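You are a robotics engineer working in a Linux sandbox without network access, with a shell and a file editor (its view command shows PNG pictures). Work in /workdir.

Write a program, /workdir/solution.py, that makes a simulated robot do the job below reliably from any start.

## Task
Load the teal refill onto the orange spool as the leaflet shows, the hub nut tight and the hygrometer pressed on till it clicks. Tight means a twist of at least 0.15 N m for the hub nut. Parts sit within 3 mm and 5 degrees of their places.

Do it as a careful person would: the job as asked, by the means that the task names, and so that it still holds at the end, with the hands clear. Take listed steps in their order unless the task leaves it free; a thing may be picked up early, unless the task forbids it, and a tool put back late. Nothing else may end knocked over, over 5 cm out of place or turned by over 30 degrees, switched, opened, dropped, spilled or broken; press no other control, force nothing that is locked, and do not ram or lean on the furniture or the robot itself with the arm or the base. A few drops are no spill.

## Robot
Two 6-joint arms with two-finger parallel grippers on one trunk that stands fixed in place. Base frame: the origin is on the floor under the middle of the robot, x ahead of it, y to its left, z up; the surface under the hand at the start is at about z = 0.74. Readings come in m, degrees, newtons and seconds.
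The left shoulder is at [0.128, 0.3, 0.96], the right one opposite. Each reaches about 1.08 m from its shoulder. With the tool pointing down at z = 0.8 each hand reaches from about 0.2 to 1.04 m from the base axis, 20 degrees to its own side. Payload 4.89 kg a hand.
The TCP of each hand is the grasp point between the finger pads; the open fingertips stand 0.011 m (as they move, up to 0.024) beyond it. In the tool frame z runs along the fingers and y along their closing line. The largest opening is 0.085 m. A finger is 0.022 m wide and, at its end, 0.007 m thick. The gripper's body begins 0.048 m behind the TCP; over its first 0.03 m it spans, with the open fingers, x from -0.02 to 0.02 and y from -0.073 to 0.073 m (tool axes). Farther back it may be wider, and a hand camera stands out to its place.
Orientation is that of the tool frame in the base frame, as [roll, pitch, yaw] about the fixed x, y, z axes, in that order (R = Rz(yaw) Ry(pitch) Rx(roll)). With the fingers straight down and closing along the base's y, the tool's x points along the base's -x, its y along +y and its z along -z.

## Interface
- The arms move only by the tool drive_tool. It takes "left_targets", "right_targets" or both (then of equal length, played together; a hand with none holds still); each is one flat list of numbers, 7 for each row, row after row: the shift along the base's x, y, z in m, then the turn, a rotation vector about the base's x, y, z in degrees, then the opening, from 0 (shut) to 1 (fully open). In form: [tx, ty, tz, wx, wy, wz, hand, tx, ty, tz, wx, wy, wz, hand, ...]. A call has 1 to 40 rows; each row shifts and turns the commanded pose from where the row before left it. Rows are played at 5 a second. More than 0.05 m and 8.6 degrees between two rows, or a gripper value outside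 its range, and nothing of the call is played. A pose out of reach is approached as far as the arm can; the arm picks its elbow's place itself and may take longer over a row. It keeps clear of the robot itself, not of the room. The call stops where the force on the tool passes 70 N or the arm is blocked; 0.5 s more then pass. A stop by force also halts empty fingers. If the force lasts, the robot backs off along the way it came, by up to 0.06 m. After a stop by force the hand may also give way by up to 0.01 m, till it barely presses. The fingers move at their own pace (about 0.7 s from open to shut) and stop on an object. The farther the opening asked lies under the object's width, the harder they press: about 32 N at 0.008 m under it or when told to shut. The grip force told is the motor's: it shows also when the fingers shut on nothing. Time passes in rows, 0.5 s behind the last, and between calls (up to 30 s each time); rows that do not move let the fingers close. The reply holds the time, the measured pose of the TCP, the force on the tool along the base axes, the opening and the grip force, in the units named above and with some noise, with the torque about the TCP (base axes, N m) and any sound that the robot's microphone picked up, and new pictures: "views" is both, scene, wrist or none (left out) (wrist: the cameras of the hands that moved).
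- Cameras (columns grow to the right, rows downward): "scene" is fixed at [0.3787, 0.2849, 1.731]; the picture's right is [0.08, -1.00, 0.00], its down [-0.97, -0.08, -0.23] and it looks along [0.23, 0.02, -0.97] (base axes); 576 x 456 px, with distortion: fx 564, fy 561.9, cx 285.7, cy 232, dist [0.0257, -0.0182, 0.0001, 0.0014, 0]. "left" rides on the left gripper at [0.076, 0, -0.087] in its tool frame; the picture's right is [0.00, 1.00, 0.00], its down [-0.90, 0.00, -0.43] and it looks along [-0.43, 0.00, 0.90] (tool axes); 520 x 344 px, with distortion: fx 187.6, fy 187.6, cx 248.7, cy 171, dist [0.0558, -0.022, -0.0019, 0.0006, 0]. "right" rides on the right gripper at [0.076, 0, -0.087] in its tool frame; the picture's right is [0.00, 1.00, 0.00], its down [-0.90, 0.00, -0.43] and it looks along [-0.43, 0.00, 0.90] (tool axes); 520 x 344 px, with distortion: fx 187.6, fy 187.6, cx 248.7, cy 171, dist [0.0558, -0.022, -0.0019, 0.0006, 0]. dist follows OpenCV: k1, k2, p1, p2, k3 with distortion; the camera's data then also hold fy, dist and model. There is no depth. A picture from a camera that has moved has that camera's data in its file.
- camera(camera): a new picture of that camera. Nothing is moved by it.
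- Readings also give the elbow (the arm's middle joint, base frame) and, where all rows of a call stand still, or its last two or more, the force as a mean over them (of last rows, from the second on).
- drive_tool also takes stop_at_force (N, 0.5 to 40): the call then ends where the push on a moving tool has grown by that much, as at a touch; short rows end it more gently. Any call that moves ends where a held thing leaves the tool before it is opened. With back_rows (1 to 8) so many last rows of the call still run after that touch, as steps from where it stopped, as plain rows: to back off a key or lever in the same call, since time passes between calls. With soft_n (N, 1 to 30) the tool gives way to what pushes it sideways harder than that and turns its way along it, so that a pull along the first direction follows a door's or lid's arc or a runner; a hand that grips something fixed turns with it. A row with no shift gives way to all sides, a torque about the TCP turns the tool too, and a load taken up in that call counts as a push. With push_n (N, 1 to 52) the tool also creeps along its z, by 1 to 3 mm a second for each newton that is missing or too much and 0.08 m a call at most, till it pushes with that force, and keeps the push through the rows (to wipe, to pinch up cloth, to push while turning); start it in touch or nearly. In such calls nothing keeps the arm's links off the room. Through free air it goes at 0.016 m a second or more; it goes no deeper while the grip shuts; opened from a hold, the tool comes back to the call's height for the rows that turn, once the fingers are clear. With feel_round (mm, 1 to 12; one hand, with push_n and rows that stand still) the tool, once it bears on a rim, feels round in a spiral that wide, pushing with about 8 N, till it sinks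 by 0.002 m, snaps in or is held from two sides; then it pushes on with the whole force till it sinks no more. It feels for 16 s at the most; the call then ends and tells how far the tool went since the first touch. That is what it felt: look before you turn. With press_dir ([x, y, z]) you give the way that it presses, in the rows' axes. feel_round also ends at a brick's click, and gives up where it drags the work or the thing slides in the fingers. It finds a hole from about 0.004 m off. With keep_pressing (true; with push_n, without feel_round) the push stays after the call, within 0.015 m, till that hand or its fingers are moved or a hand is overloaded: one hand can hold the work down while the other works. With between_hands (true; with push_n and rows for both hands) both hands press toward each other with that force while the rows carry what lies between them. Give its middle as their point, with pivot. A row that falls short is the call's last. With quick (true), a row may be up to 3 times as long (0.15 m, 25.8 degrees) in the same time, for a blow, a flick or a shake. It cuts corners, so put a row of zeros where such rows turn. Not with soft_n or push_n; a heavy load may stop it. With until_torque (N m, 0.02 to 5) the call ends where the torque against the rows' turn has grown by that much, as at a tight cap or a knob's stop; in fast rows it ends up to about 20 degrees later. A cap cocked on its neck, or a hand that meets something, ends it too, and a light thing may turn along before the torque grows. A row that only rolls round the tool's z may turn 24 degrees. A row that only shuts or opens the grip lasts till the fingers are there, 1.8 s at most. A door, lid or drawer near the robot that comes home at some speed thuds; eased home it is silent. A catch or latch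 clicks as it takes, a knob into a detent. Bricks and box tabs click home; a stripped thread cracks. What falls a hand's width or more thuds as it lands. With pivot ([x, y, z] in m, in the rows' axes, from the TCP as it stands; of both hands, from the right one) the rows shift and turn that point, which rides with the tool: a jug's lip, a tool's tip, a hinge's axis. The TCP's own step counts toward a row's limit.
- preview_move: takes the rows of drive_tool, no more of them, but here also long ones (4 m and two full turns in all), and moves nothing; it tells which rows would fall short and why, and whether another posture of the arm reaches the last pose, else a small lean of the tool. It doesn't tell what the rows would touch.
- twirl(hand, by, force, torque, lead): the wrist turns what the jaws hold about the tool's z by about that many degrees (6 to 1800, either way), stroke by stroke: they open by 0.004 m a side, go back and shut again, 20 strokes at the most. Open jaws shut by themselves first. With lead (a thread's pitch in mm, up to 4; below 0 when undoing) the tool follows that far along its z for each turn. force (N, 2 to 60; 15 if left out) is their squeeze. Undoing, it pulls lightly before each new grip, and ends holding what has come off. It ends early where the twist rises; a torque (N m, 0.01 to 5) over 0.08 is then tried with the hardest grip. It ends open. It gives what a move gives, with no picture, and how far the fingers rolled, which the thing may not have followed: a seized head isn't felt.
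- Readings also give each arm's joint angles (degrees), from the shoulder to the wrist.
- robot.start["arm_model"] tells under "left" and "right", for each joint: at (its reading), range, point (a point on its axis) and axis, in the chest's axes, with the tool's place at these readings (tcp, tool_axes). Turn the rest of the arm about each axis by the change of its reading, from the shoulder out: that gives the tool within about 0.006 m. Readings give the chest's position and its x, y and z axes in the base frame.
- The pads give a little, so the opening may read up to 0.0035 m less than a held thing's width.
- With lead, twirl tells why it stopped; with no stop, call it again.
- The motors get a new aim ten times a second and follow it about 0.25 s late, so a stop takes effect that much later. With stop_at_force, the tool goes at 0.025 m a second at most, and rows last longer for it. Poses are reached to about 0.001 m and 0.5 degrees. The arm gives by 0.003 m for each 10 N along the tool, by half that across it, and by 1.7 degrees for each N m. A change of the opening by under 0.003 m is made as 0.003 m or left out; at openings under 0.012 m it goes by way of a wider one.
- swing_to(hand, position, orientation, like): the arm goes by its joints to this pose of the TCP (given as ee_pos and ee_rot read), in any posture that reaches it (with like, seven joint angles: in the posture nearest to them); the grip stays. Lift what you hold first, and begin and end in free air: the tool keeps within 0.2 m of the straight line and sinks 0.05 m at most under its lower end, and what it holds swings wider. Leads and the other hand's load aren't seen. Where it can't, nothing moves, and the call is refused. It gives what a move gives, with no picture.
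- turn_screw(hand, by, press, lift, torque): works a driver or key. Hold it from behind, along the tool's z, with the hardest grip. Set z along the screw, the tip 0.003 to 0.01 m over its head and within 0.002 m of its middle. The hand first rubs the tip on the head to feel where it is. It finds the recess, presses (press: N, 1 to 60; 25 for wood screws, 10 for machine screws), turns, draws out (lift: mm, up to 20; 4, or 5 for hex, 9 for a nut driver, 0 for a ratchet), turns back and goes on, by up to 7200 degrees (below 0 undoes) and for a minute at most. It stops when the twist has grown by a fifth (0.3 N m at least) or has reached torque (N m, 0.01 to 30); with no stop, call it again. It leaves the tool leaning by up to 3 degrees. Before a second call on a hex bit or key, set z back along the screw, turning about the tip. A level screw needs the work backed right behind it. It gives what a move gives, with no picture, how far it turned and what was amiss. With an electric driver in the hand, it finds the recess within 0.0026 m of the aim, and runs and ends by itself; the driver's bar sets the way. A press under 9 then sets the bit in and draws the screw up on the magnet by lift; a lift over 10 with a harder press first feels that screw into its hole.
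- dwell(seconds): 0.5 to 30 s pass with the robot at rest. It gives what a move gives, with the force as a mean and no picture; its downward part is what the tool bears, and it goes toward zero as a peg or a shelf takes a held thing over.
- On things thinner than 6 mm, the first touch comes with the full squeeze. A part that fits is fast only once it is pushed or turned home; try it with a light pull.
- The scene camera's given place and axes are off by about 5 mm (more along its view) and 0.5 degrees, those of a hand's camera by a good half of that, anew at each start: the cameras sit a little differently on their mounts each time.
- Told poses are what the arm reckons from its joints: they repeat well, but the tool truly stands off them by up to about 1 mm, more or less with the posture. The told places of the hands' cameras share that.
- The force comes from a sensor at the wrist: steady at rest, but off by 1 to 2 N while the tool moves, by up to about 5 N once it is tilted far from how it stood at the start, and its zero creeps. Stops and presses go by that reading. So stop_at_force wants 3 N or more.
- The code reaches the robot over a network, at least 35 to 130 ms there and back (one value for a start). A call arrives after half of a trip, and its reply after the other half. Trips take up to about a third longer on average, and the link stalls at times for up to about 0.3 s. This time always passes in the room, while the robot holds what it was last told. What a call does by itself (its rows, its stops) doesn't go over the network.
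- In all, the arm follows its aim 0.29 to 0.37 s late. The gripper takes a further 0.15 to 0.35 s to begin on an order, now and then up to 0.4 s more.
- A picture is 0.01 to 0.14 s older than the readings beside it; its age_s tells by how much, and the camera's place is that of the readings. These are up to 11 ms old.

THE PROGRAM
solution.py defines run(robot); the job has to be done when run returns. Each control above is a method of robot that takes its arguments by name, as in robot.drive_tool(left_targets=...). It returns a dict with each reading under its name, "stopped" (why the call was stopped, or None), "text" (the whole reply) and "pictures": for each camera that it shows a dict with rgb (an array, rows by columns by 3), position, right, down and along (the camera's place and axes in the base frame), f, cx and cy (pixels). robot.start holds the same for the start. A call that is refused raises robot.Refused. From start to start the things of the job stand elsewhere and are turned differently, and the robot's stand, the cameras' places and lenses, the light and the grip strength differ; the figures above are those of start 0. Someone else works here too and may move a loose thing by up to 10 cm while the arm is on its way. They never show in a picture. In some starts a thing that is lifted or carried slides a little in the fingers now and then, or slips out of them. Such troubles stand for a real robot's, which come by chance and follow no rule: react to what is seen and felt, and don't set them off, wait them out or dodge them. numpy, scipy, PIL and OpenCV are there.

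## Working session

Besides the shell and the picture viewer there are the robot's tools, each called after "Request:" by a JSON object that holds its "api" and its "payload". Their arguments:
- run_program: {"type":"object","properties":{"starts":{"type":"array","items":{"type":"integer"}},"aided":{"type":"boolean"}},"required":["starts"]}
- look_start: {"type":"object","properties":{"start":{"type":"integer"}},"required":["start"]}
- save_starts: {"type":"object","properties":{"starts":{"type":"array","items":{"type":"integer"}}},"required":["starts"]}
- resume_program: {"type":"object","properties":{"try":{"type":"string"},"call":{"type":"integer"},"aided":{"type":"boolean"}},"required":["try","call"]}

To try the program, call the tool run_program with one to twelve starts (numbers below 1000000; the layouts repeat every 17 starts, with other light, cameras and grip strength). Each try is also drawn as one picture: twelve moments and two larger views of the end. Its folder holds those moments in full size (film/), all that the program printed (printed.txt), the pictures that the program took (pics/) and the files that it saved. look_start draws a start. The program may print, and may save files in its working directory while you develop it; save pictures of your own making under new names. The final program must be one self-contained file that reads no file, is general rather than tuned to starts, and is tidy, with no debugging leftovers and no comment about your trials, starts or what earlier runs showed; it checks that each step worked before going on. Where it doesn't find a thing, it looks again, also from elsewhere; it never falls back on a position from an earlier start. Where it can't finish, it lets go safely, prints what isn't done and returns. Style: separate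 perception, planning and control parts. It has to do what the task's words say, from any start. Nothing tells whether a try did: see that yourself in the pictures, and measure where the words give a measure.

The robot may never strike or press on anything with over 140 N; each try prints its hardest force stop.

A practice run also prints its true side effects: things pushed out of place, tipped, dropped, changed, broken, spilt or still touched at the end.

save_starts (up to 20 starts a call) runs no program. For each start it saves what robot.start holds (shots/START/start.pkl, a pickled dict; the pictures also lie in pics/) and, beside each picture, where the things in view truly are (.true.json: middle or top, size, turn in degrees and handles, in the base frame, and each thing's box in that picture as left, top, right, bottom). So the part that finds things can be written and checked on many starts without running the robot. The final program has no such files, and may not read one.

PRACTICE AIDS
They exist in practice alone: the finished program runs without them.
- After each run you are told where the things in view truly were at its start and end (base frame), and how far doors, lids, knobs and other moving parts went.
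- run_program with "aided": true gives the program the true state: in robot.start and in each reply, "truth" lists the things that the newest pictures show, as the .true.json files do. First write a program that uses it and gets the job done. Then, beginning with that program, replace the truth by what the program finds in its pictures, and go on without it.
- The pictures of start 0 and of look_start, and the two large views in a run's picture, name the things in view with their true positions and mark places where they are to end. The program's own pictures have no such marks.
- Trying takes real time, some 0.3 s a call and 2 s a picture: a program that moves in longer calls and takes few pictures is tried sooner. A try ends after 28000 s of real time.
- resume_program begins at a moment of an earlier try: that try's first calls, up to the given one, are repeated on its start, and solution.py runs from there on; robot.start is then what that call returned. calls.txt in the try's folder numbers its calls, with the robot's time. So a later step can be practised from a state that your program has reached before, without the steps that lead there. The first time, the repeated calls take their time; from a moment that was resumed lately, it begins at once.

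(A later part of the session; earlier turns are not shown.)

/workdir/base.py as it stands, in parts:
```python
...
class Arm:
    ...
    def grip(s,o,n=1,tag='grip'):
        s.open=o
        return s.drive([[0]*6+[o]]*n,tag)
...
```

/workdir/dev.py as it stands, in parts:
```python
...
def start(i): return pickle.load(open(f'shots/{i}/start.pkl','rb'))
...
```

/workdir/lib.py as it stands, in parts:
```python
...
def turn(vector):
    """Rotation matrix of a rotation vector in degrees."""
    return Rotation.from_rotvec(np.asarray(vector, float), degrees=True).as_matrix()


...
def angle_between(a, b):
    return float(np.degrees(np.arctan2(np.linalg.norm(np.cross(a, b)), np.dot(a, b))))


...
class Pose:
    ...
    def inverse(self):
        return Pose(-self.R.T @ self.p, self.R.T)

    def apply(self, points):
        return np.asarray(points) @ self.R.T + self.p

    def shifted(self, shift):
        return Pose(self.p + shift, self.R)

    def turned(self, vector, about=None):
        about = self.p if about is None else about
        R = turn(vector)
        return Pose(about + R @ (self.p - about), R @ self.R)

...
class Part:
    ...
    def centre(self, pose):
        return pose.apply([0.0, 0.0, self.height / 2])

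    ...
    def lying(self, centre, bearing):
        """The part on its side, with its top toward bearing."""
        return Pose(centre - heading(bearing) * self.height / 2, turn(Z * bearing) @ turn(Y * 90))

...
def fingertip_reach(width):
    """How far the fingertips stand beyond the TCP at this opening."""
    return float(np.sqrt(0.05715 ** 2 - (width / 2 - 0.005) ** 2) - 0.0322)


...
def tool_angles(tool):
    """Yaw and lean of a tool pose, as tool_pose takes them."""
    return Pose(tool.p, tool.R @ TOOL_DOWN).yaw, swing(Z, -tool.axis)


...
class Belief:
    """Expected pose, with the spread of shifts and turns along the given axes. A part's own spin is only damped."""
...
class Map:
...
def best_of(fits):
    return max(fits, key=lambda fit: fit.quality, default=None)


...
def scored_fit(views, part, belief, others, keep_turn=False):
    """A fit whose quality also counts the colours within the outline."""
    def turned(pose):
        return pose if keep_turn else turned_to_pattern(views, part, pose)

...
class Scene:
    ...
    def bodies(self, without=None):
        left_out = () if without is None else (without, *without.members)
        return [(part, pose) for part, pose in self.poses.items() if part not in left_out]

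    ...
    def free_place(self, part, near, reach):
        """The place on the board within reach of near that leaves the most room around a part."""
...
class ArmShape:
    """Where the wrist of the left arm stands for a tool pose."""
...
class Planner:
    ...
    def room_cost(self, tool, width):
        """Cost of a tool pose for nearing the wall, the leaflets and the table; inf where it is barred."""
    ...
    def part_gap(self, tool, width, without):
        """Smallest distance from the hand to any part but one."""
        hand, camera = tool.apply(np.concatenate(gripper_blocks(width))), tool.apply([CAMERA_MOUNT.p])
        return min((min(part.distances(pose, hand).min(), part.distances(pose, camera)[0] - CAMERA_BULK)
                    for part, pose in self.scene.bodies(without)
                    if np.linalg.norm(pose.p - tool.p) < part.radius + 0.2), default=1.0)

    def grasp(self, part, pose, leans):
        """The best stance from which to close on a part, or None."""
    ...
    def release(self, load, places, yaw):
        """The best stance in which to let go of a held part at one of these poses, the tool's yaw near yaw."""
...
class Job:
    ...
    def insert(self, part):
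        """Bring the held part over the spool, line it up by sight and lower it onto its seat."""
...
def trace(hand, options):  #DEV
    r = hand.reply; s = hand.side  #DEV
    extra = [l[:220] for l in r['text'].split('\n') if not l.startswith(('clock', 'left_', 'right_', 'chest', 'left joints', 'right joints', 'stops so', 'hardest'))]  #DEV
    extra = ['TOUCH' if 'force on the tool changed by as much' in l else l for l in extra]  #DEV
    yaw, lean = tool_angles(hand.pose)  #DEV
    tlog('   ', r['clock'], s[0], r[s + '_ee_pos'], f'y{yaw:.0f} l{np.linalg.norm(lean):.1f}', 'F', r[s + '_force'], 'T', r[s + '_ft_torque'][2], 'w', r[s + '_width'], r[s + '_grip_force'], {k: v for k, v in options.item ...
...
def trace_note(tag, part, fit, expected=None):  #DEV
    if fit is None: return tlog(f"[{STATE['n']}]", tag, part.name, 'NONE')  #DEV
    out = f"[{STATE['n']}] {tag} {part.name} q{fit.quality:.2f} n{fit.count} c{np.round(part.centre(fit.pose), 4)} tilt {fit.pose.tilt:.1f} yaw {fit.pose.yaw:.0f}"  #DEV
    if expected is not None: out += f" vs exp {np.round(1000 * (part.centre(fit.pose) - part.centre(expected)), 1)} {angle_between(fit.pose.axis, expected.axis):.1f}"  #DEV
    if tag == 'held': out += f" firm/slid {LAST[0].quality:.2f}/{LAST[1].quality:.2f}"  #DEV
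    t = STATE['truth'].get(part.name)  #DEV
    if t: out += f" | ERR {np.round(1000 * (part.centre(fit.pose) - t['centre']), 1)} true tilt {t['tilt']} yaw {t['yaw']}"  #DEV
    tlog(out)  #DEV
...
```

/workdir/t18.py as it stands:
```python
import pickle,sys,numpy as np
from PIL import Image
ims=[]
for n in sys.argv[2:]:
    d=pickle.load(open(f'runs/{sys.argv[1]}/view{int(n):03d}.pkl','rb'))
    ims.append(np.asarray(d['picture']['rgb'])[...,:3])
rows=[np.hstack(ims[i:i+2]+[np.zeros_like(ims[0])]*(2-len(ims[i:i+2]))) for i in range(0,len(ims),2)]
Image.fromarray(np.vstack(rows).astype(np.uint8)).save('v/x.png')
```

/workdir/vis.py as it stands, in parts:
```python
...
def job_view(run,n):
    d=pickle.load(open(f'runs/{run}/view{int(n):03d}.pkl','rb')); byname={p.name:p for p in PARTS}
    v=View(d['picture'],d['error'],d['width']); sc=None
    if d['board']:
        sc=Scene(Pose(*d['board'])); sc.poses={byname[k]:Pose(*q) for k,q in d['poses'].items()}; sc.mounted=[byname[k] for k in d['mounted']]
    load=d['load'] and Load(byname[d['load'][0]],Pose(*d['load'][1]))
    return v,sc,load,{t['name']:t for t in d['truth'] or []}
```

Request:
{"api": "run_program", "payload": {"starts": [57,60,64,66,68,55], "aided": true}}

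```text
start 57: the program ran to its end; ended at 706 s after 277 calls; force stops 0; side effects: none; picture: runs/024_start57/film.png
truly, at the start (base frame, m): lower spool half middle [0.506, 0.336, 0.784], turned -85.0 degrees; filament refill middle [0.429, 0.494, 0.769], turned -107.0 degrees; upper spool half middle [0.625, 0.585, 0.759], turned -85.0 degrees; desiccant pod middle [0.705, 0.33, 0.791], turned -32.0 degrees; hub nut middle [0.615, 0.452, 0.755], turned -167.0 degrees; hygrometer middle [0.69, 0.415, 0.757], turned -93.0 degrees; extruder driver middle [0.578, 0.124, 0.766], turned -90.0 degrees; axis driver middle [0.52, 0.124, 0.766], turned 90.0 degrees; axis driver middle [0.636, 0.124, 0.766], turned -90.0 degrees; control board middle [0.526, -0.052, 0.776], turned -90.0 degrees; electronics board middle [0.568, -0.052, 0.749], turned -90.0 degrees; axis driver middle [0.578, 0.18, 0.766], turned 90.0 degrees; extruder driver middle [0.52, 0.18, 0.766], turned -90.0 degrees; fan bridge middle [0.65, -0.052, 0.755], turned -90.0 degrees; axis driver middle [0.636, 0.18, 0.766], turned -90.0 degrees; control board leaflet middle [0.802, -0.052, 0.873], turned -90.0 degrees
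truly, at the end (base frame, m): lower spool half middle [0.502, 0.343, 0.784], turned -89.0 degrees; filament refill middle [0.502, 0.343, 0.773], turned -108.0 degrees; upper spool half middle [0.502, 0.343, 0.798], turned -125.0 degrees; desiccant pod middle [0.502, 0.343, 0.795], turned -35.0 degrees; hub nut middle [0.502, 0.343, 0.815], turned -16.0 degrees; hygrometer middle [0.502, 0.343, 0.839], turned -95.0 degrees; spool board middle [0.561, 0.467, 0.744], turned -85.0 degrees; computer module middle [0.51, -0.224, 0.765], turned -90.0 degrees; extruder driver middle [0.52, 0.18, 0.766], turned -90.0 degrees; radio module middle [0.51, -0.298, 0.763], turned -90.0 degrees; axis driver middle [0.578, 0.18, 0.766], turned 90.0 degrees; blade fuse middle [0.57, -0.257, 0.761], turned -90.0 degrees; blade fuse middle [0.57, -0.202, 0.761], turned -90.0 degrees; axis driver middle [0.52, 0.124, 0.766], turned 90.0 degrees; axis driver middle [0.636, 0.18, 0.766], turned -90.0 degrees; blower middle [0.528, -0.397, 0.764], turned -90.0 degrees
mount the hub nut: slid
DROP hub nut ([0.53, 0.499, 0.777], 90)
mount the hub nut: inj
DROP desiccant pod ([0.539, 0.497, 0.764], 90)
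mount the desiccant pod: inj
DROP hygrometer ([0.576, 0.405, 0.757], 0)
mount the hygrometer: inj
DROP hygrometer ([0.53, 0.473, 0.757], 180)
mount the hygrometer: inj
The spool is loaded.

start 60: the program ran to its end; ended at 1089 s after 386 calls; force stops 0; side effects: none; picture: runs/024_start60/film.png
truly, at the start (base frame, m): lower spool half middle [0.525, 0.332, 0.784], turned 96.0 degrees; filament refill middle [0.469, 0.51, 0.769], turned -73.0 degrees; upper spool half middle [0.659, 0.577, 0.759], turned -90.0 degrees; desiccant pod middle [0.66, 0.274, 0.791], turned 81.0 degrees; hub nut middle [0.657, 0.443, 0.755], turned -90.0 degrees; hygrometer middle [0.691, 0.358, 0.757], turned 171.0 degrees; extruder driver middle [0.578, 0.124, 0.766], turned -90.0 degrees; axis driver middle [0.52, 0.124, 0.766], turned 90.0 degrees; control board middle [0.526, -0.052, 0.776], turned -90.0 degrees; axis driver middle [0.636, 0.124, 0.766], turned -90.0 degrees; electronics board middle [0.568, -0.052, 0.749], turned -90.0 degrees; fan bridge middle [0.65, -0.052, 0.755], turned -90.0 degrees; axis driver middle [0.578, 0.18, 0.766], turned 90.0 degrees; extruder driver middle [0.52, 0.18, 0.766], turned -90.0 degrees; axis driver middle [0.636, 0.18, 0.766], turned -90.0 degrees; control board leaflet middle [0.802, -0.052, 0.873], turned -90.0 degrees
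truly, at the end (base frame, m): lower spool half middle [0.526, 0.342, 0.784], turned 92.0 degrees; filament refill middle [0.526, 0.341, 0.773], turned -71.0 degrees; upper spool half middle [0.526, 0.341, 0.798], turned -162.0 degrees; desiccant pod middle [0.526, 0.341, 0.795], turned 105.0 degrees; hub nut middle [0.526, 0.342, 0.815], turned 114.0 degrees; hygrometer middle [0.526, 0.341, 0.839], turned -133.0 degrees; spool board middle [0.585, 0.465, 0.744], turned -90.0 degrees; computer module middle [0.51, -0.224, 0.765], turned -90.0 degrees; extruder driver middle [0.52, 0.18, 0.766], turned -90.0 degrees; radio module middle [0.51, -0.298, 0.763], turned -90.0 degrees; axis driver middle [0.578, 0.18, 0.766], turned 90.0 degrees; blade fuse middle [0.57, -0.257, 0.761], turned -90.0 degrees; blade fuse middle [0.57, -0.202, 0.761], turned -90.0 degrees; axis driver middle [0.636, 0.18, 0.766], turned -90.0 degrees; axis driver middle [0.52, 0.124, 0.766], turned 90.0 degrees; blower middle [0.528, -0.397, 0.764], turned -90.0 degrees
mount the upper spool half: the upper spool half has moved
DROP hub nut ([0.562, 0.463, 0.755], 180)
mount the hub nut: inj
mount the hub nut: the hub nut does not take the thread this way up
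DROP desiccant pod ([0.546, 0.488, 0.764], 90)
mount the desiccant pod: inj
mount the hygrometer: slid
DROP hygrometer ([0.552, 0.479, 0.757], 180)
mount the hygrometer: inj
mount the hygrometer: the hygrometer did not find its seat
The spool is loaded.

start 64: the program ran to its end; ended at 1830 s after 699 calls; force stops 0; side effects: none; picture: runs/024_start64/film.png
truly, at the start (base frame, m): lower spool half middle [0.538, 0.256, 0.784], turned 4.0 degrees; filament refill middle [0.517, 0.437, 0.769], turned -69.0 degrees; upper spool half middle [0.696, 0.477, 0.759], turned -88.0 degrees; desiccant pod middle [0.706, 0.171, 0.791], turned 40.0 degrees; hub nut middle [0.721, 0.343, 0.755], turned -18.0 degrees; hygrometer middle [0.72, 0.261, 0.757], turned -88.0 degrees; axis driver middle [0.57, 0.024, 0.766], turned 90.0 degrees; extruder driver middle [0.57, 0.08, 0.766], turned -90.0 degrees; extruder driver middle [0.628, 0.024, 0.766], turned -90.0 degrees; axis driver middle [0.628, 0.08, 0.766], turned 90.0 degrees; axis driver middle [0.686, 0.024, 0.766], turned -90.0 degrees; axis driver middle [0.686, 0.08, 0.766], turned -90.0 degrees; control board middle [0.576, -0.152, 0.776], turned -90.0 degrees; electronics board middle [0.618, -0.152, 0.749], turned -90.0 degrees; fan bridge middle [0.7, -0.152, 0.755], turned -90.0 degrees; control board leaflet middle [0.852, -0.152, 0.873], turned -90.0 degrees
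truly, at the end (base frame, m): lower spool half middle [0.56, 0.254, 0.784], turned -1.0 degrees; filament refill middle [0.56, 0.254, 0.773], turned -74.0 degrees; upper spool half middle [0.56, 0.253, 0.798], turned -145.0 degrees; desiccant pod middle [0.56, 0.254, 0.795], turned -36.0 degrees; hub nut middle [0.56, 0.254, 0.815], turned -73.0 degrees; hygrometer middle [0.649, 0.367, 0.757], turned 96.0 degrees; spool board middle [0.625, 0.363, 0.744], turned -88.0 degrees; extruder driver middle [0.57, 0.08, 0.766], turned -90.0 degrees; axis driver middle [0.628, 0.08, 0.766], turned 90.0 degrees; computer module middle [0.56, -0.324, 0.765], turned -90.0 degrees; axis driver middle [0.686, 0.08, 0.766], turned -90.0 degrees; axis driver middle [0.57, 0.024, 0.766], turned 90.0 degrees; extruder driver middle [0.628, 0.024, 0.766], turned -90.0 degrees; control board middle [0.576, -0.152, 0.776], turned -90.0 degrees; radio module middle [0.56, -0.398, 0.763], turned -90.0 degrees; blade fuse middle [0.62, -0.302, 0.761], turned -90.0 degrees
mount the hub nut: slid
DROP hub nut ([0.624, 0.36, 0.755], 180)
mount the hub nut: inj
mount the hub nut: the hub nut does not take the thread this way up
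DROP desiccant pod ([0.606, 0.397, 0.764], 90)
mount the desiccant pod: inj
DROP hygrometer ([0.588, 0.38, 0.757], 180)
mount the hygrometer: inj
mount the hygrometer: stopped in row 20 (left hand): the held thing left the tool; the commanded pose is now the measured one
could not mount the hygrometer
Not done: hygrometer

start 66: the program ran to its end; ended at 1180 s after 397 calls; force stops 0; side effects: none; picture: runs/024_start66/film.png
truly, at the start (base frame, m): lower spool half middle [0.532, 0.269, 0.784], turned -86.0 degrees; filament refill middle [0.507, 0.464, 0.769], turned -110.0 degrees; upper spool half middle [0.727, 0.482, 0.759], turned -90.0 degrees; desiccant pod middle [0.737, 0.168, 0.791], turned 154.0 degrees; hub nut middle [0.725, 0.348, 0.755], turned -90.0 degrees; hygrometer middle [0.776, 0.279, 0.757], turned -59.0 degrees; axis driver middle [0.57, 0.024, 0.766], turned 90.0 degrees; extruder driver middle [0.628, 0.024, 0.766], turned -90.0 degrees; extruder driver middle [0.57, 0.08, 0.766], turned -90.0 degrees; axis driver middle [0.628, 0.08, 0.766], turned 90.0 degrees; axis driver middle [0.686, 0.024, 0.766], turned -90.0 degrees; axis driver middle [0.686, 0.08, 0.766], turned -90.0 degrees; control board middle [0.576, -0.152, 0.776], turned -90.0 degrees; electronics board middle [0.618, -0.152, 0.749], turned -90.0 degrees; fan bridge middle [0.7, -0.152, 0.755], turned -90.0 degrees; control board leaflet middle [0.852, -0.152, 0.873], turned -90.0 degrees
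truly, at the end (base frame, m): lower spool half middle [0.571, 0.265, 0.784], turned -92.0 degrees; filament refill middle [0.572, 0.264, 0.773], turned -145.0 degrees; upper spool half middle [0.572, 0.264, 0.798], turned -166.0 degrees; desiccant pod middle [0.572, 0.265, 0.795], turned 135.0 degrees; hub nut middle [0.571, 0.265, 0.815], turned 123.0 degrees; hygrometer middle [0.572, 0.265, 0.839], turned -54.0 degrees; spool board middle [0.654, 0.37, 0.744], turned -90.0 degrees; extruder driver middle [0.57, 0.08, 0.766], turned -90.0 degrees; axis driver middle [0.628, 0.08, 0.766], turned 90.0 degrees; computer module middle [0.56, -0.324, 0.765], turned -90.0 degrees; axis driver middle [0.686, 0.08, 0.766], turned -90.0 degrees; axis driver middle [0.57, 0.024, 0.766], turned 90.0 degrees; extruder driver middle [0.628, 0.024, 0.766], turned -90.0 degrees; control board middle [0.576, -0.152, 0.776], turned -90.0 degrees; radio module middle [0.56, -0.398, 0.763], turned -90.0 degrees; blade fuse middle [0.62, -0.302, 0.761], turned -90.0 degrees
DROP hub nut ([0.63, 0.37, 0.755], 180)
mount the hub nut: inj
mount the hub nut: the hub nut does not take the thread this way up
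DROP desiccant pod ([0.619, 0.412, 0.764], 90)
mount the desiccant pod: inj
mount the hygrometer: slid
mount the hygrometer: stopped in row 8 (left hand): the held thing left the tool; the commanded pose is now the measured one
mount the hygrometer: the hygrometer did not find its seat
The spool is loaded.

start 68: the program ran to its end; ended at 1298 s after 471 calls; force stops 0; side effects: none; picture: runs/024_start68/film.png
truly, at the start (base frame, m): lower spool half middle [0.586, 0.221, 0.784], turned 91.0 degrees; filament refill middle [0.479, 0.409, 0.767], turned -12.0 degrees; upper spool half middle [0.727, 0.482, 0.759], turned -90.0 degrees; desiccant pod middle [0.779, 0.101, 0.755], turned -179.0 degrees; hub nut middle [0.725, 0.348, 0.755], turned -90.0 degrees; hygrometer middle [0.787, 0.346, 0.757], turned -178.0 degrees; axis driver middle [0.57, 0.024, 0.766], turned 90.0 degrees; extruder driver middle [0.628, 0.024, 0.766], turned -90.0 degrees; extruder driver middle [0.57, 0.08, 0.766], turned -90.0 degrees; axis driver middle [0.628, 0.08, 0.766], turned 90.0 degrees; axis driver middle [0.686, 0.024, 0.766], turned -90.0 degrees; axis driver middle [0.686, 0.08, 0.766], turned -90.0 degrees; control board middle [0.576, -0.152, 0.776], turned -90.0 degrees; electronics board middle [0.618, -0.152, 0.749], turned -90.0 degrees; fan bridge middle [0.7, -0.152, 0.755], turned -90.0 degrees; control board leaflet middle [0.852, -0.152, 0.873], turned -90.0 degrees
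truly, at the end (base frame, m): lower spool half middle [0.566, 0.227, 0.784], turned 85.0 degrees; filament refill middle [0.566, 0.226, 0.773], turned -21.0 degrees; upper spool half middle [0.566, 0.226, 0.798], turned -167.0 degrees; desiccant pod middle [0.676, 0.367, 0.764], turned 90.0 degrees; hub nut middle [0.566, 0.227, 0.815], turned 95.0 degrees; hygrometer middle [0.787, 0.346, 0.757], turned -178.0 degrees; spool board middle [0.653, 0.37, 0.744], turned -90.0 degrees; extruder driver middle [0.57, 0.08, 0.766], turned -90.0 degrees; axis driver middle [0.628, 0.08, 0.766], turned 90.0 degrees; computer module middle [0.56, -0.324, 0.765], turned -90.0 degrees; axis driver middle [0.686, 0.08, 0.766], turned -90.0 degrees; axis driver middle [0.57, 0.024, 0.766], turned 90.0 degrees; control board middle [0.576, -0.152, 0.776], turned -90.0 degrees; extruder driver middle [0.628, 0.024, 0.766], turned -90.0 degrees; radio module middle [0.56, -0.398, 0.763], turned -90.0 degrees; blade fuse middle [0.62, -0.302, 0.761], turned -90.0 degrees
mount the filament refill: stopped in row 5 (left hand): the held thing left the tool; the commanded pose is now the measured one
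DROP hub nut ([0.584, 0.431, 0.755], 0)
mount the hub nut: inj
mount the desiccant pod: the desiccant pod cannot be mounted as it is held
mount the desiccant pod: the desiccant pod cannot be mounted as it is held
mount the desiccant pod: the desiccant pod cannot be mounted as it is held
mount the desiccant pod: stopped in row 5 (left hand): the held thing left the tool; the commanded pose is now the measured one
mount the desiccant pod: the desiccant pod cannot be mounted as it is held
mount the desiccant pod: the desiccant pod cannot be mounted as it is held
mount the desiccant pod: stopped in row 5 (left hand): the held thing left the tool; the commanded pose is now the measured one
mount the desiccant pod: the desiccant pod did not find its seat
mount the desiccant pod: the desiccant pod cannot be mounted as it is held
mount the desiccant pod: the desiccant pod did not find its seat
mount the desiccant pod: the desiccant pod cannot be mounted as it is held
could not mount the desiccant pod
Not done: desiccant pod, hygrometer

start 55: the program ran to its end; ended at 1001 s after 359 calls; force stops 0; side effects: none; picture: runs/024_start55/film.png
truly, at the start (base frame, m): lower spool half middle [0.511, 0.25, 0.784], turned -153.0 degrees; filament refill middle [0.541, 0.419, 0.769], turned -91.0 degrees; upper spool half middle [0.706, 0.472, 0.759], turned -92.0 degrees; desiccant pod middle [0.695, 0.276, 0.791], turned -120.0 degrees; hub nut middle [0.682, 0.346, 0.755], turned 8.0 degrees; hygrometer middle [0.762, 0.189, 0.757], turned 178.0 degrees; axis driver middle [0.57, 0.024, 0.766], turned 90.0 degrees; extruder driver middle [0.57, 0.08, 0.766], turned -90.0 degrees; extruder driver middle [0.628, 0.024, 0.766], turned -90.0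 degrees; axis driver middle [0.628, 0.08, 0.766], turned 90.0 degrees; axis driver middle [0.686, 0.024, 0.766], turned -90.0 degrees; axis driver middle [0.686, 0.08, 0.766], turned -90.0 degrees; control board middle [0.576, -0.152, 0.776], turned -90.0 degrees; electronics board middle [0.618, -0.152, 0.749], turned -90.0 degrees; fan bridge middle [0.7, -0.152, 0.755], turned -90.0 degrees; spool board middle [0.628, 0.363, 0.744], turned -92.0 degrees
truly, at the end (base frame, m): lower spool half middle [0.554, 0.237, 0.784], turned 106.0 degrees; filament refill middle [0.554, 0.237, 0.773], turned 141.0 degrees; upper spool half middle [0.554, 0.237, 0.798], turned -148.0 degrees; desiccant pod middle [0.554, 0.237, 0.795], turned -166.0 degrees; hub nut middle [0.554, 0.237, 0.815], turned 12.0 degrees; hygrometer middle [0.554, 0.237, 0.839], turned -147.0 degrees; spool board middle [0.631, 0.364, 0.744], turned -91.0 degrees; extruder driver middle [0.57, 0.08, 0.766], turned -90.0 degrees; axis driver middle [0.628, 0.08, 0.766], turned 90.0 degrees; computer module middle [0.56, -0.324, 0.765], turned -90.0 degrees; axis driver middle [0.686, 0.08, 0.766], turned -90.0 degrees; axis driver middle [0.57, 0.024, 0.766], turned 90.0 degrees; control board middle [0.576, -0.152, 0.776], turned -90.0 degrees; radio module middle [0.56, -0.398, 0.763], turned -90.0 degrees; extruder driver middle [0.628, 0.024, 0.766], turned -90.0 degrees; blade fuse middle [0.62, -0.302, 0.761], turned -90.0 degrees
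mount the hub nut: slid
mount the hub nut: the fingers did not get round the hub nut
DROP hub nut ([0.614, 0.353, 0.755], 180)
mount the hub nut: inj
mount the hub nut: the hub nut does not take the thread this way up
mount the desiccant pod: stopped in row 14 (left hand): the held thing left the tool; the commanded pose is now the measured one
DROP hygrometer ([0.602, 0.371, 0.757], 180)
mount the hygrometer: inj
The spool is loaded.
```

```bash
cd /workdir && sed -n "/seated hub nut/,\$p" runs/024_start68/trace.txt | grep -v '^    ' | sed 's/true tilt/tt/; s/ spool half//; s/desiccant //; s/firm\/slid/fs/' | grep -v "spool lower" | sed -n '/locate pod/,$p' | cut -c1-150 | head -50
```

```text
[43] locate pod q0.79 n235 c[0.7791 0.1016 0.7553] tilt 90.0 yaw -89 | ERR [0.1 0.6 0.3] tt 90 yaw -179.0
[45] locate pod q0.79 n463 c[0.7791 0.1014 0.7553] tilt 90.0 yaw -89 | ERR [0.1 0.4 0.3] tt 90 yaw -179.0
grasp 
grasp [0.7787 0.1472 0.7694] y91 l45 o0.054 c1.19
release [0.7093 0.3729 0.779 ] y0 l45 o0.050 c0.85
[47] held pod q0.87 n137 c[0.6628 0.3739 0.7894] tilt 90.1 yaw 180 vs exp [-0.5  0.   0.5] 0.0 fs 0.87/0.88 | ERR [-1.2  0.9  0.4] tt 90 yaw 90.0
release [0.7098 0.3729 0.7785] y0 l45 o0.050 c0.70
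[49] locate pod q0.87 n241 c[0.6633 0.374  0.7643] tilt 90.0 yaw 179 | ERR [-0.7 -0.   0.3] tt 90 yaw 89.0
[51] locate pod q0.79 n484 c[0.6637 0.374  0.7642] tilt 90.0 yaw 179 | ERR [-0.3  0.   0.2] tt 90 yaw 89.0
grasp [0.6179 0.3746 0.7784] y-1 l45 o0.054 c0.54
[53] held pod q0.30 n125 c[0.5719 0.2773 0.8879] tilt 28.3 yaw 173 vs exp [-21.6   2.8 -13. ] 28.2 fs 0.04/0.30 | ERR [-22.1   3.3 -12.1] tt 0 yaw 71.
release [0.5937 0.2234 0.8634] y-8 l17 o0.050 c0.00
[54] held pod q0.44 n125 c[0.5869 0.2246 0.8566] tilt 8.9 yaw 172 vs exp [ -2.2   0.3 -14.2] 8.9 fs 0.17/0.44 | ERR [-16.1   2.6 -35.4] tt 28 yaw 72.0
release [0.5829 0.2249 0.8775] y-8 l8 o0.050 c0.00
lower 30.4 
lower 0.4 
[58] locate pod q0.00 n72 c[0.5897 0.2169 0.795 ] tilt 0.0 yaw 173 | ERR [-138.3   -2.1   31. ] tt 90 yaw 85.0
[58] near pod q0.67 n101 c[0.7281 0.2188 0.7643] tilt 90.0 yaw 175 | ERR [ 0.1 -0.2  0.3] tt 90 yaw 85.0
[60] locate pod q0.90 n250 c[0.7278 0.2189 0.7628] tilt 92.8 yaw 175 | ERR [-0.2 -0.1 -1.2] tt 90 yaw 85.0
[62] locate pod q0.77 n513 c[0.7277 0.219  0.7642] tilt 90.0 yaw 175 | ERR [-0.3 -0.   0.2] tt 90 yaw 85.0
grasp 
grasp [0.7138 0.2203 0.7792] y-5 l0 o0.054 c0.01
release [0.6494 0.3727 0.7801] y0 l0 o0.050 c0.01
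[64] held pod q0.73 n137 c[0.6636 0.3738 0.7892] tilt 90.0 yaw 180 vs exp [-0.1 -0.3  0. ] 0.2 fs 0.73/0.82 | ERR [-0.4 -0.2  0.2] tt 90 yaw 90.0
release [0.6495 0.373  0.7801] y0 l0 o0.050 c0.00
[66] locate pod q0.85 n234 c[0.6647 0.3778 0.7643] tilt 90.0 yaw 180 | ERR [-0.3  0.8  0.3] tt 90 yaw 90.0
[68] locate pod q0.82 n482 c[0.6649 0.378  0.7642] tilt 90.0 yaw -180 | ERR [-0.1  1.   0.2] tt 90 yaw 90.0
grasp [0.6191 0.378  0.7784] y0 l45 o0.054 c0.54
[70] held pod q0.23 n125 c[0.5909 0.2758 0.8829] tilt 21.3 yaw -173 vs exp [  9.1   0.9 -18.2] 21.1 fs 0.02/0.23 | ERR [  7.9   1.8 -17.1] tt 1 yaw 11
release 
release [0.6062 0.3732 0.7923] y0 l24 o0.050 c0.00
[72] held pod q0.25 n125 c[0.6775 0.3737 0.7805] tilt 81.7 yaw -180 vs exp [13.4  0.2 -9.5] 8.4 fs 0.04/0.25 | ERR [32.5  0.7 -7.5] tt 69 yaw 97.0
release [0.5882 0.3729 0.791 ] y0 l32 o0.050 c0.00
[74] locate pod q0.35 n264 c[0.661  0.3676 0.7643] tilt 90.0 yaw 180 | ERR [29.  -0.4  0.3] tt 90 yaw 89.0
[76] locate pod q0.30 n529 c[0.6611 0.3677 0.7643] tilt 90.0 yaw 180 | ERR [29.1 -0.3  0.3] tt 90 yaw 89.0
grasp [0.6153 0.368  0.7784] y-0 l45 o0.054 c0.54
[78] held pod q0.19 n125 c[0.5908 0.2743 0.8843] tilt 23.8 yaw -173 vs exp [  7.9   1.  -17.4] 23.8 fs 0.03/0.19 | ERR [  6.8   1.3 -46.7] tt 0 yaw 10
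release [0.6041 0.2247 0.841 ] y7 l45 o0.050 c0.01
[80] held pod q0.26 n125 c[0.6082 0.2253 0.8601] tilt 18.8 yaw -173 vs exp [ 18.8   2.4 -10.1] 18.4 fs 0.02/0.26 | ERR [ 18.2   3.3 -38.9] tt 0 yaw 10
release 
release [0.6094 0.3728 0.7782] y0 l27 o0.050 c0.01
[81] held pod q0.28 n125 c[0.652  0.3729 0.7779] tilt 87.9 yaw 180 vs exp [-12.1  -0.  -10.5] 1.8 fs 0.00/0.28 | ERR [31.  -0.1 -5.1] tt 71 yaw 92.0
release [0.6206 0.3728 0.7875] y0 l29 o0.050 c0.00
[83] locate pod q0.36 n268 c[0.6612 0.3747 0.7643] tilt 90.0 yaw -178 | ERR [29.2  1.7  0.3] tt 90 yaw 92.0
[85] locate pod q0.31 n513 c[0.6612 0.3748 0.7642] tilt 90.0 yaw -178 | ERR [29.2  1.8  0.2] tt 90 yaw 92.0
grasp [0.6155 0.3732 0.7784] y2 l45 o0.054 c0.54
[87] held pod q0.18 n125 c[0.5902 0.2745 0.8831] tilt 24.2 yaw -173 vs exp [  7.7   1.  -17.6] 24.1 fs 0.02/0.18 | ERR [  7.2   1.5 -46.9] tt 0 yaw 10
release [0.6033 0.2251 0.8406] y7 l45 o0.050 c0.01
[89] held pod q0.28 n125 c[0.5907 0.2239 0.8927] tilt 8.1 yaw -173 vs exp [ 1.4  0.3 21.5] 7.9 fs 0.02/0.28 | ERR [ 0.7  0.9 -7.3] tt 0 yaw 109.0
release 
```

```bash
cd /workdir && sed -n "/DROP hygrometer/,\$p" runs/024_start64/trace.txt | grep -v '^    ' | sed 's/true tilt/tt/; s/ spool half//; s/hygrometer/hy/; s/firm\/slid/fs/' | grep -v "spool lower" | cut -c1-140 | sed -n 4,30p; echo; sed -n "/SLIDE/,\$p" runs/024_start55/trace.txt | sed 's/true tilt/tt/; s/ spool half//; s/firm\/slid/fs/'| cut -c1-150 | head -34
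```

```text
grasp 
grasp [0.5976 0.3785 0.7756] y-11 l45 o0.063 c0.65
release 
[82] held hy q0.97 n50 c[0.638  0.37   0.7945] tilt 136.5 yaw -80 vs exp [-0.7  0.7  1.2] 1.7 fs 0.77/0.97 | ERR [-1.  -0.   1.5] tt 135 yaw
release 
[84] locate hy q0.90 n120 c[0.6482 0.3656 0.7568] tilt 180.0 yaw -26 | ERR [-0.8 -0.4 -0.2] tt 180 yaw -120.0
[86] locate hy q0.83 n239 c[0.6482 0.3656 0.7568] tilt 180.0 yaw -1 | ERR [-0.8 -0.4 -0.2] tt 180 yaw -120.0
grasp 
grasp [0.6568 0.3605 0.7756] y-31 l45 o0.063 c0.57
release 
[88] held hy q0.97 n51 c[0.6374 0.3686 0.7945] tilt 137.8 yaw -121 vs exp [-1.   0.7  1.4] 2.2 fs 0.70/0.97 | ERR [-1.6  0.6  1.5] tt 136 ya
release 
[90] locate hy q0.91 n119 c[0.6444 0.3692 0.7569] tilt 180.0 yaw -163 | ERR [-0.6  0.2 -0.1] tt 180 yaw -90.0
[92] locate hy q0.83 n244 c[0.6445 0.3692 0.7568] tilt 180.0 yaw 161 | ERR [-0.5  0.2 -0.2] tt 180 yaw -90.0
grasp 
grasp [0.6529 0.3639 0.7755] y-32 l45 o0.063 c0.57
release 
[94] held hy q0.81 n50 c[0.6392 0.369  0.7932] tilt 134.8 yaw 60 vs exp [0.2 0.4 0.1] 0.0 fs 0.81/0.97 | ERR [ 0.2 -0.   0.2] tt 135 yaw -66
release 
[96] locate hy q0.88 n119 c[0.6439 0.3687 0.7568] tilt 180.0 yaw -176 | ERR [-0.1 -0.3 -0.2] tt 180 yaw -57.0
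[98] locate hy q0.81 n242 c[0.644  0.3688 0.7568] tilt 180.0 yaw -69 | ERR [-0.  -0.2 -0.2] tt 180 yaw -57.0
grasp 
grasp [0.6526 0.3638 0.7756] y-30 l45 o0.063 c0.57
release 
[100] held hy q0.98 n50 c[0.6385 0.3692 0.7945] tilt 142.4 yaw -121 vs exp [-0.4  0.7  1.6] 7.1 fs 0.49/0.98 | ERR [-0.5  0.2  0.5] tt 138 y
release 
[102] locate hy q0.90 n121 c[0.6427 0.3684 0.7569] tilt 180.0 yaw 2 | ERR [-0.3  0.4 -0.1] tt 180 yaw -23.0

SLIDE
    162.6 l [0.5114, 0.2502, 0.8737] y-0 l0.4 F [-0.1, 0.5, 0.5] T 0.0 w 0.0712 0.1 
    165.3 l [0.5127, 0.2517, 0.8339] y-0 l0.2 F [0.8, 0.9, 0.6] T 0.03 w 0.0712 0.0 {'stop_at_force': 4.0}
    167.0 l [0.5126, 0.2516, 0.8339] y0 l0.2 F [0.0, 0.7, 2.9] T 0.06 w 0.0399 36.9 
    169.8 l [0.5465, 0.2355, 0.8339] y0 l0.1 F [-1.3, 0.7, 0.5] T 0.07 w 0.0399 36.2 {'stop_at_force': 10.0}
    171.3 l [0.5465, 0.2355, 0.8339] y0 l0.4 F [0.2, 0.0, 0.2] T 0.03 w 0.046 0.1 
    175.5 l [0.5464, 0.2352, 0.8995] y0 l0.4 F [-0.1, 0.2, -0.8] T 0.0 w 0.046 0.0 {'stop_at_force': 15.0}
    178.8 l [0.7083, 0.3571, 0.8767] y25 l0.3 F [-0.2, 0.7, -0.2] T 0.01 w 0.0853 0.1 
    181.9 l [0.7087, 0.3322, 0.8773] y-25 l0.3 F [0.6, 1.3, 0.0] T 0.01 w 0.0853 0.0 
[26] locate hub nut q0.74 n272 c[0.6816 0.3446 0.7548] tilt 0.0 yaw 0 | ERR [-0.4 -1.4 -0.2] tt 0 yaw 8.0
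grasp [0.6816 0.3446 0.7712] y-50 l0 o0.079 c0.05
    186.9 l [0.6816, 0.345, 0.8159] y-50 l0.4 F [0.0, 0.9, 0.5] T 0.01 w 0.0792 0.0 
    190.2 l [0.6817, 0.3445, 0.7719] y-50 l0.2 F [0.3, 0.4, 0.7] T 0.02 w 0.0792 0.0 {'stop_at_force': 4.0}
    192.1 l [0.6815, 0.3448, 0.7725] y-50 l0.2 F [0.5, -0.2, 2.5] T 0.01 w 0.0 26.5 
    193.6 l [0.682, 0.3452, 0.7728] y-50 l0.3 F [1.6, 1.0, 3.3] T 0.03 w 0.0057 0.0 
    200.7 l [0.6819, 0.3449, 0.8999] y-50 l0.2 F [0.1, 0.6, -0.1] T -0.01 w 0.0061 0.0 {'stop_at_force': 15.0}
    204.1 l [0.7085, 0.3312, 0.8764] y-25 l0.1 F [-0.6, 0.4, 0.7] T 0.01 w 0.0853 0.0 
    207.2 l [0.7083, 0.3577, 0.876] y25 l0.2 F [0.5, -0.1, 0.1] T 0.01 w 0.0853 0.1 
[29] locate hub nut q0.00 n271 c[0.6816 0.3446 0.7549] tilt 0.0 yaw 0 | ERR [-57.4 -70.4  -0.1] tt 0 yaw 12.0
[29] near hub nut q0.85 n120 c[0.7384 0.4141 0.7549] tilt 0.0 yaw -0 | ERR [-0.6 -0.9 -0.1] tt 0 yaw 12.0
    212.2 l [0.6824, 0.3738, 0.8771] y25 l0.3 F [1.0, -0.1, 0.1] T 0.0 w 0.0853 0.1 
    215.3 l [0.7139, 0.3743, 0.8767] y-25 l0.1 F [-0.6, 0.3, -0.5] T 0.01 w 0.0853 0.0 
[31] locate hub nut q0.64 n246 c[0.7385 0.414  0.7549] tilt 0.0 yaw -0 | ERR [-0.5 -1.  -0.1] tt 0 yaw 12.0
grasp [0.7371 0.4115 0.7729] y60 l10 o0.079 c0.18
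    221.6 l [0.7327, 0.4052, 0.8177] y60 l10.0 F [0.8, 0.9, 0.5] T 0.04 w 0.0792 0.1 
    224.9 l [0.7384, 0.4112, 0.7729] y60 l10.0 F [1.1, 0.1, 0.9] T 0.02 w 0.0792 0.0 {'stop_at_force': 4.0}
    227.0 l [0.7384, 0.4112, 0.7731] y60 l10.0 F [0.6, 0.0, 0.6] T 0.02 w 0.0552 36.5 
    229.2 l [0.7381, 0.4108, 0.7929] y60 l10.0 F [0.1, 0.0, -1.1] T 0.01 w 0.0552 36.3 
    234.5 l [0.5893, 0.3819, 0.8767] y-50 l0.2 F [0.1, 0.1, 0.2] T 0.02 w 0.0552 37.0 
    237.6 l [0.5896, 0.3817, 0.8767] y-51 l76.9 F [2.5, 3.0, 3.5] T 0.58 w 0.0552 36.8 
    239.2 l [0.5895, 0.3818, 0.8768] y-51 l76.9 F [2.1, 3.0, 3.7] T 0.53 w 0.0708 0.1  heard: thud
    241.5 l [0.5895, 0.3818, 0.8768] y-51 l76.9 F [2.1, 2.9, 3.7] T 0.54 w 0.0708 0.1 
    244.6 l [0.5889, 0.3825, 0.9068] y-51 l0.3 F [-0.8, 0.4, 0.2] T -0.01 w 0.0708 0.0 
    246.6 l [0.5889, 0.3825, 0.9068] y-51 l0.2 F [-0.7, 0.7, 0.1] T -0.01 w 0.0 28.8 
```

```bash
cd /workdir && cat > t38.py <<'E'
# large side forces in traces: t38.py threshold runs...
import sys,re,glob,numpy as np
for pat in sys.argv[2:]:
  for r in sorted(glob.glob(f'runs/{pat}*')):
    prev=''
    for l in open(r+'/trace.txt'):
        m=re.search(r' F (\[.*?\])',l)
        if not m: prev=l.strip()[:40]; continue
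        F=np.array(eval(m[1]))
        if np.hypot(*F[:2])>float(sys.argv[1]): print(r[5:],l.strip()[:135],'|',prev)
E
python t38.py 6 024_ | head -20; python - <<'E'
import sys; sys.path.insert(0,'/workdir')
from vis import *
v,sc,load,T=job_view('024_start64',82)
st=pickle.load(open(glob.glob('shots/*/start.pkl')[0],'rb'))
P=Planner(sc,ArmShape(st)); part=load.part; grip=load.grip
place=sc.free_place(part,sc.board.p,0.2); print(place)
rolled = Pose(np.zeros(3), turn(Z * np.degrees(np.arctan2(grip.R[2, 1], grip.R[2, 0]))).T)
for b in range(-180,180,30):
    pose=part.lying(place+Z*part.radius,b)@rolled; s=P.grasp(part,pose,(-45,45)); r=P.release(load,[pose],0); t=pose@grip.inverse()
    print(b,s and round(s.cost,2),round(P.room_cost(t,0.059),2),r and round(r.cost,2),round(tool_angles(t)[0]),round(P.part_gap(t,0.05,part),3))
E
```

```text
[0.639 0.369 0.749]
-180 None inf None -180 0.047
-150 None inf None -150 0.059
-120 None inf None -120 0.069
-90 None inf None -90 0.055
-60 None inf None -60 0.044
-30 0.57 inf None -30 0.017
0 1.5 0.0 None 0 0.0
30 None 0.0 None 30 -0.028
60 None 0.0 None 60 -0.028
90 None 0.0 None 90 -0.014
120 None 0.0 0.27 120 0.0
150 None inf None 150 0.024
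```

```bash
cd /workdir && python t18.py 024_start68 53 54 78 80 && python - <<'E'
import sys; sys.path.insert(0,'/workdir')
from vis import *
for n in (53,54,70,72,78,80,87,89):
    v,sc,load,T=job_view('024_start68',n); part=load.part; t=T[part.name]; axes=v.tool.R; exp=v.tool@load.grip
    pads = v.tool.apply(Z * (fingertip_reach(part.grip_width) - 0.005))
    f=lambda pose,sh,ti: scored_fit([v],part,Belief(pose,sh,ti,axes),sc.bodies(),keep_turn=True)
    firm=f(exp,(0.002,0.0004,0.0002),(.3,.3,.3))
    sl=best_of(f(firm.pose.turned(a*axes[:,1],pads).shifted(-Z*s),(0.008,0.001,0.008),(2.,15.,2.)) for a in(-15,0,15) for s in (0,0.007))
    print(n,'view angle',round(angle_between(exp.axis,v.camera.p-part.centre(exp))),'true tilt',t['tilt'],*[f'| q{g.quality:.2f} n{g.count} tilt {g.pose.tilt:.0f} {np.round(1000*(part.centre(g.pose)-t["centre"]),1)}' for g in (firm,sl)])
E
```

```text
53 view angle 7 true tilt 0 | q0.67 n36 tilt 0 [-0.8  0.4  1.1] | q0.79 n37 tilt 0 [-1.6  0.6 -1.6]
54 view angle 15 true tilt 28 | q0.10 n47 tilt 0 [-16.9   2.7 -20.4] | q0.34 n25 tilt 17 [ -5.8   1.3 -16.6]
70 view angle 7 true tilt 1 | q0.67 n36 tilt 0 [-1.4  0.6  1.4] | q0.82 n42 tilt 5 [1.4 0.9 1. ]
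72 view angle 25 true tilt 69 | q0.19 n101 tilt 90 [16.4  0.8  0.8] | q0.46 n42 tilt 72 [11.   0.8 -6.9]
78 view angle 8 true tilt 0 | q0.25 n42 tilt 0 [ -3.9  -0.  -26.5] | q0.31 n45 tilt 2 [ -2.9   0.3 -25.6]
80 view angle 8 true tilt 0 | q0.23 n41 tilt 0 [ -3.3   0.6 -26.2] | q0.32 n31 tilt 2 [ -4.5   0.5 -26.1]
87 view angle 7 true tilt 0 | q0.27 n37 tilt 0 [ -3.5   0.2 -26.4] | q0.34 n45 tilt 2 [ -2.5   0.5 -25.7]
89 view angle 7 true tilt 0 | q0.26 n37 tilt 0 [ -3.6   0.3 -26. ] | q0.36 n33 tilt 3 [ -5.5  -0.  -25.4]
```

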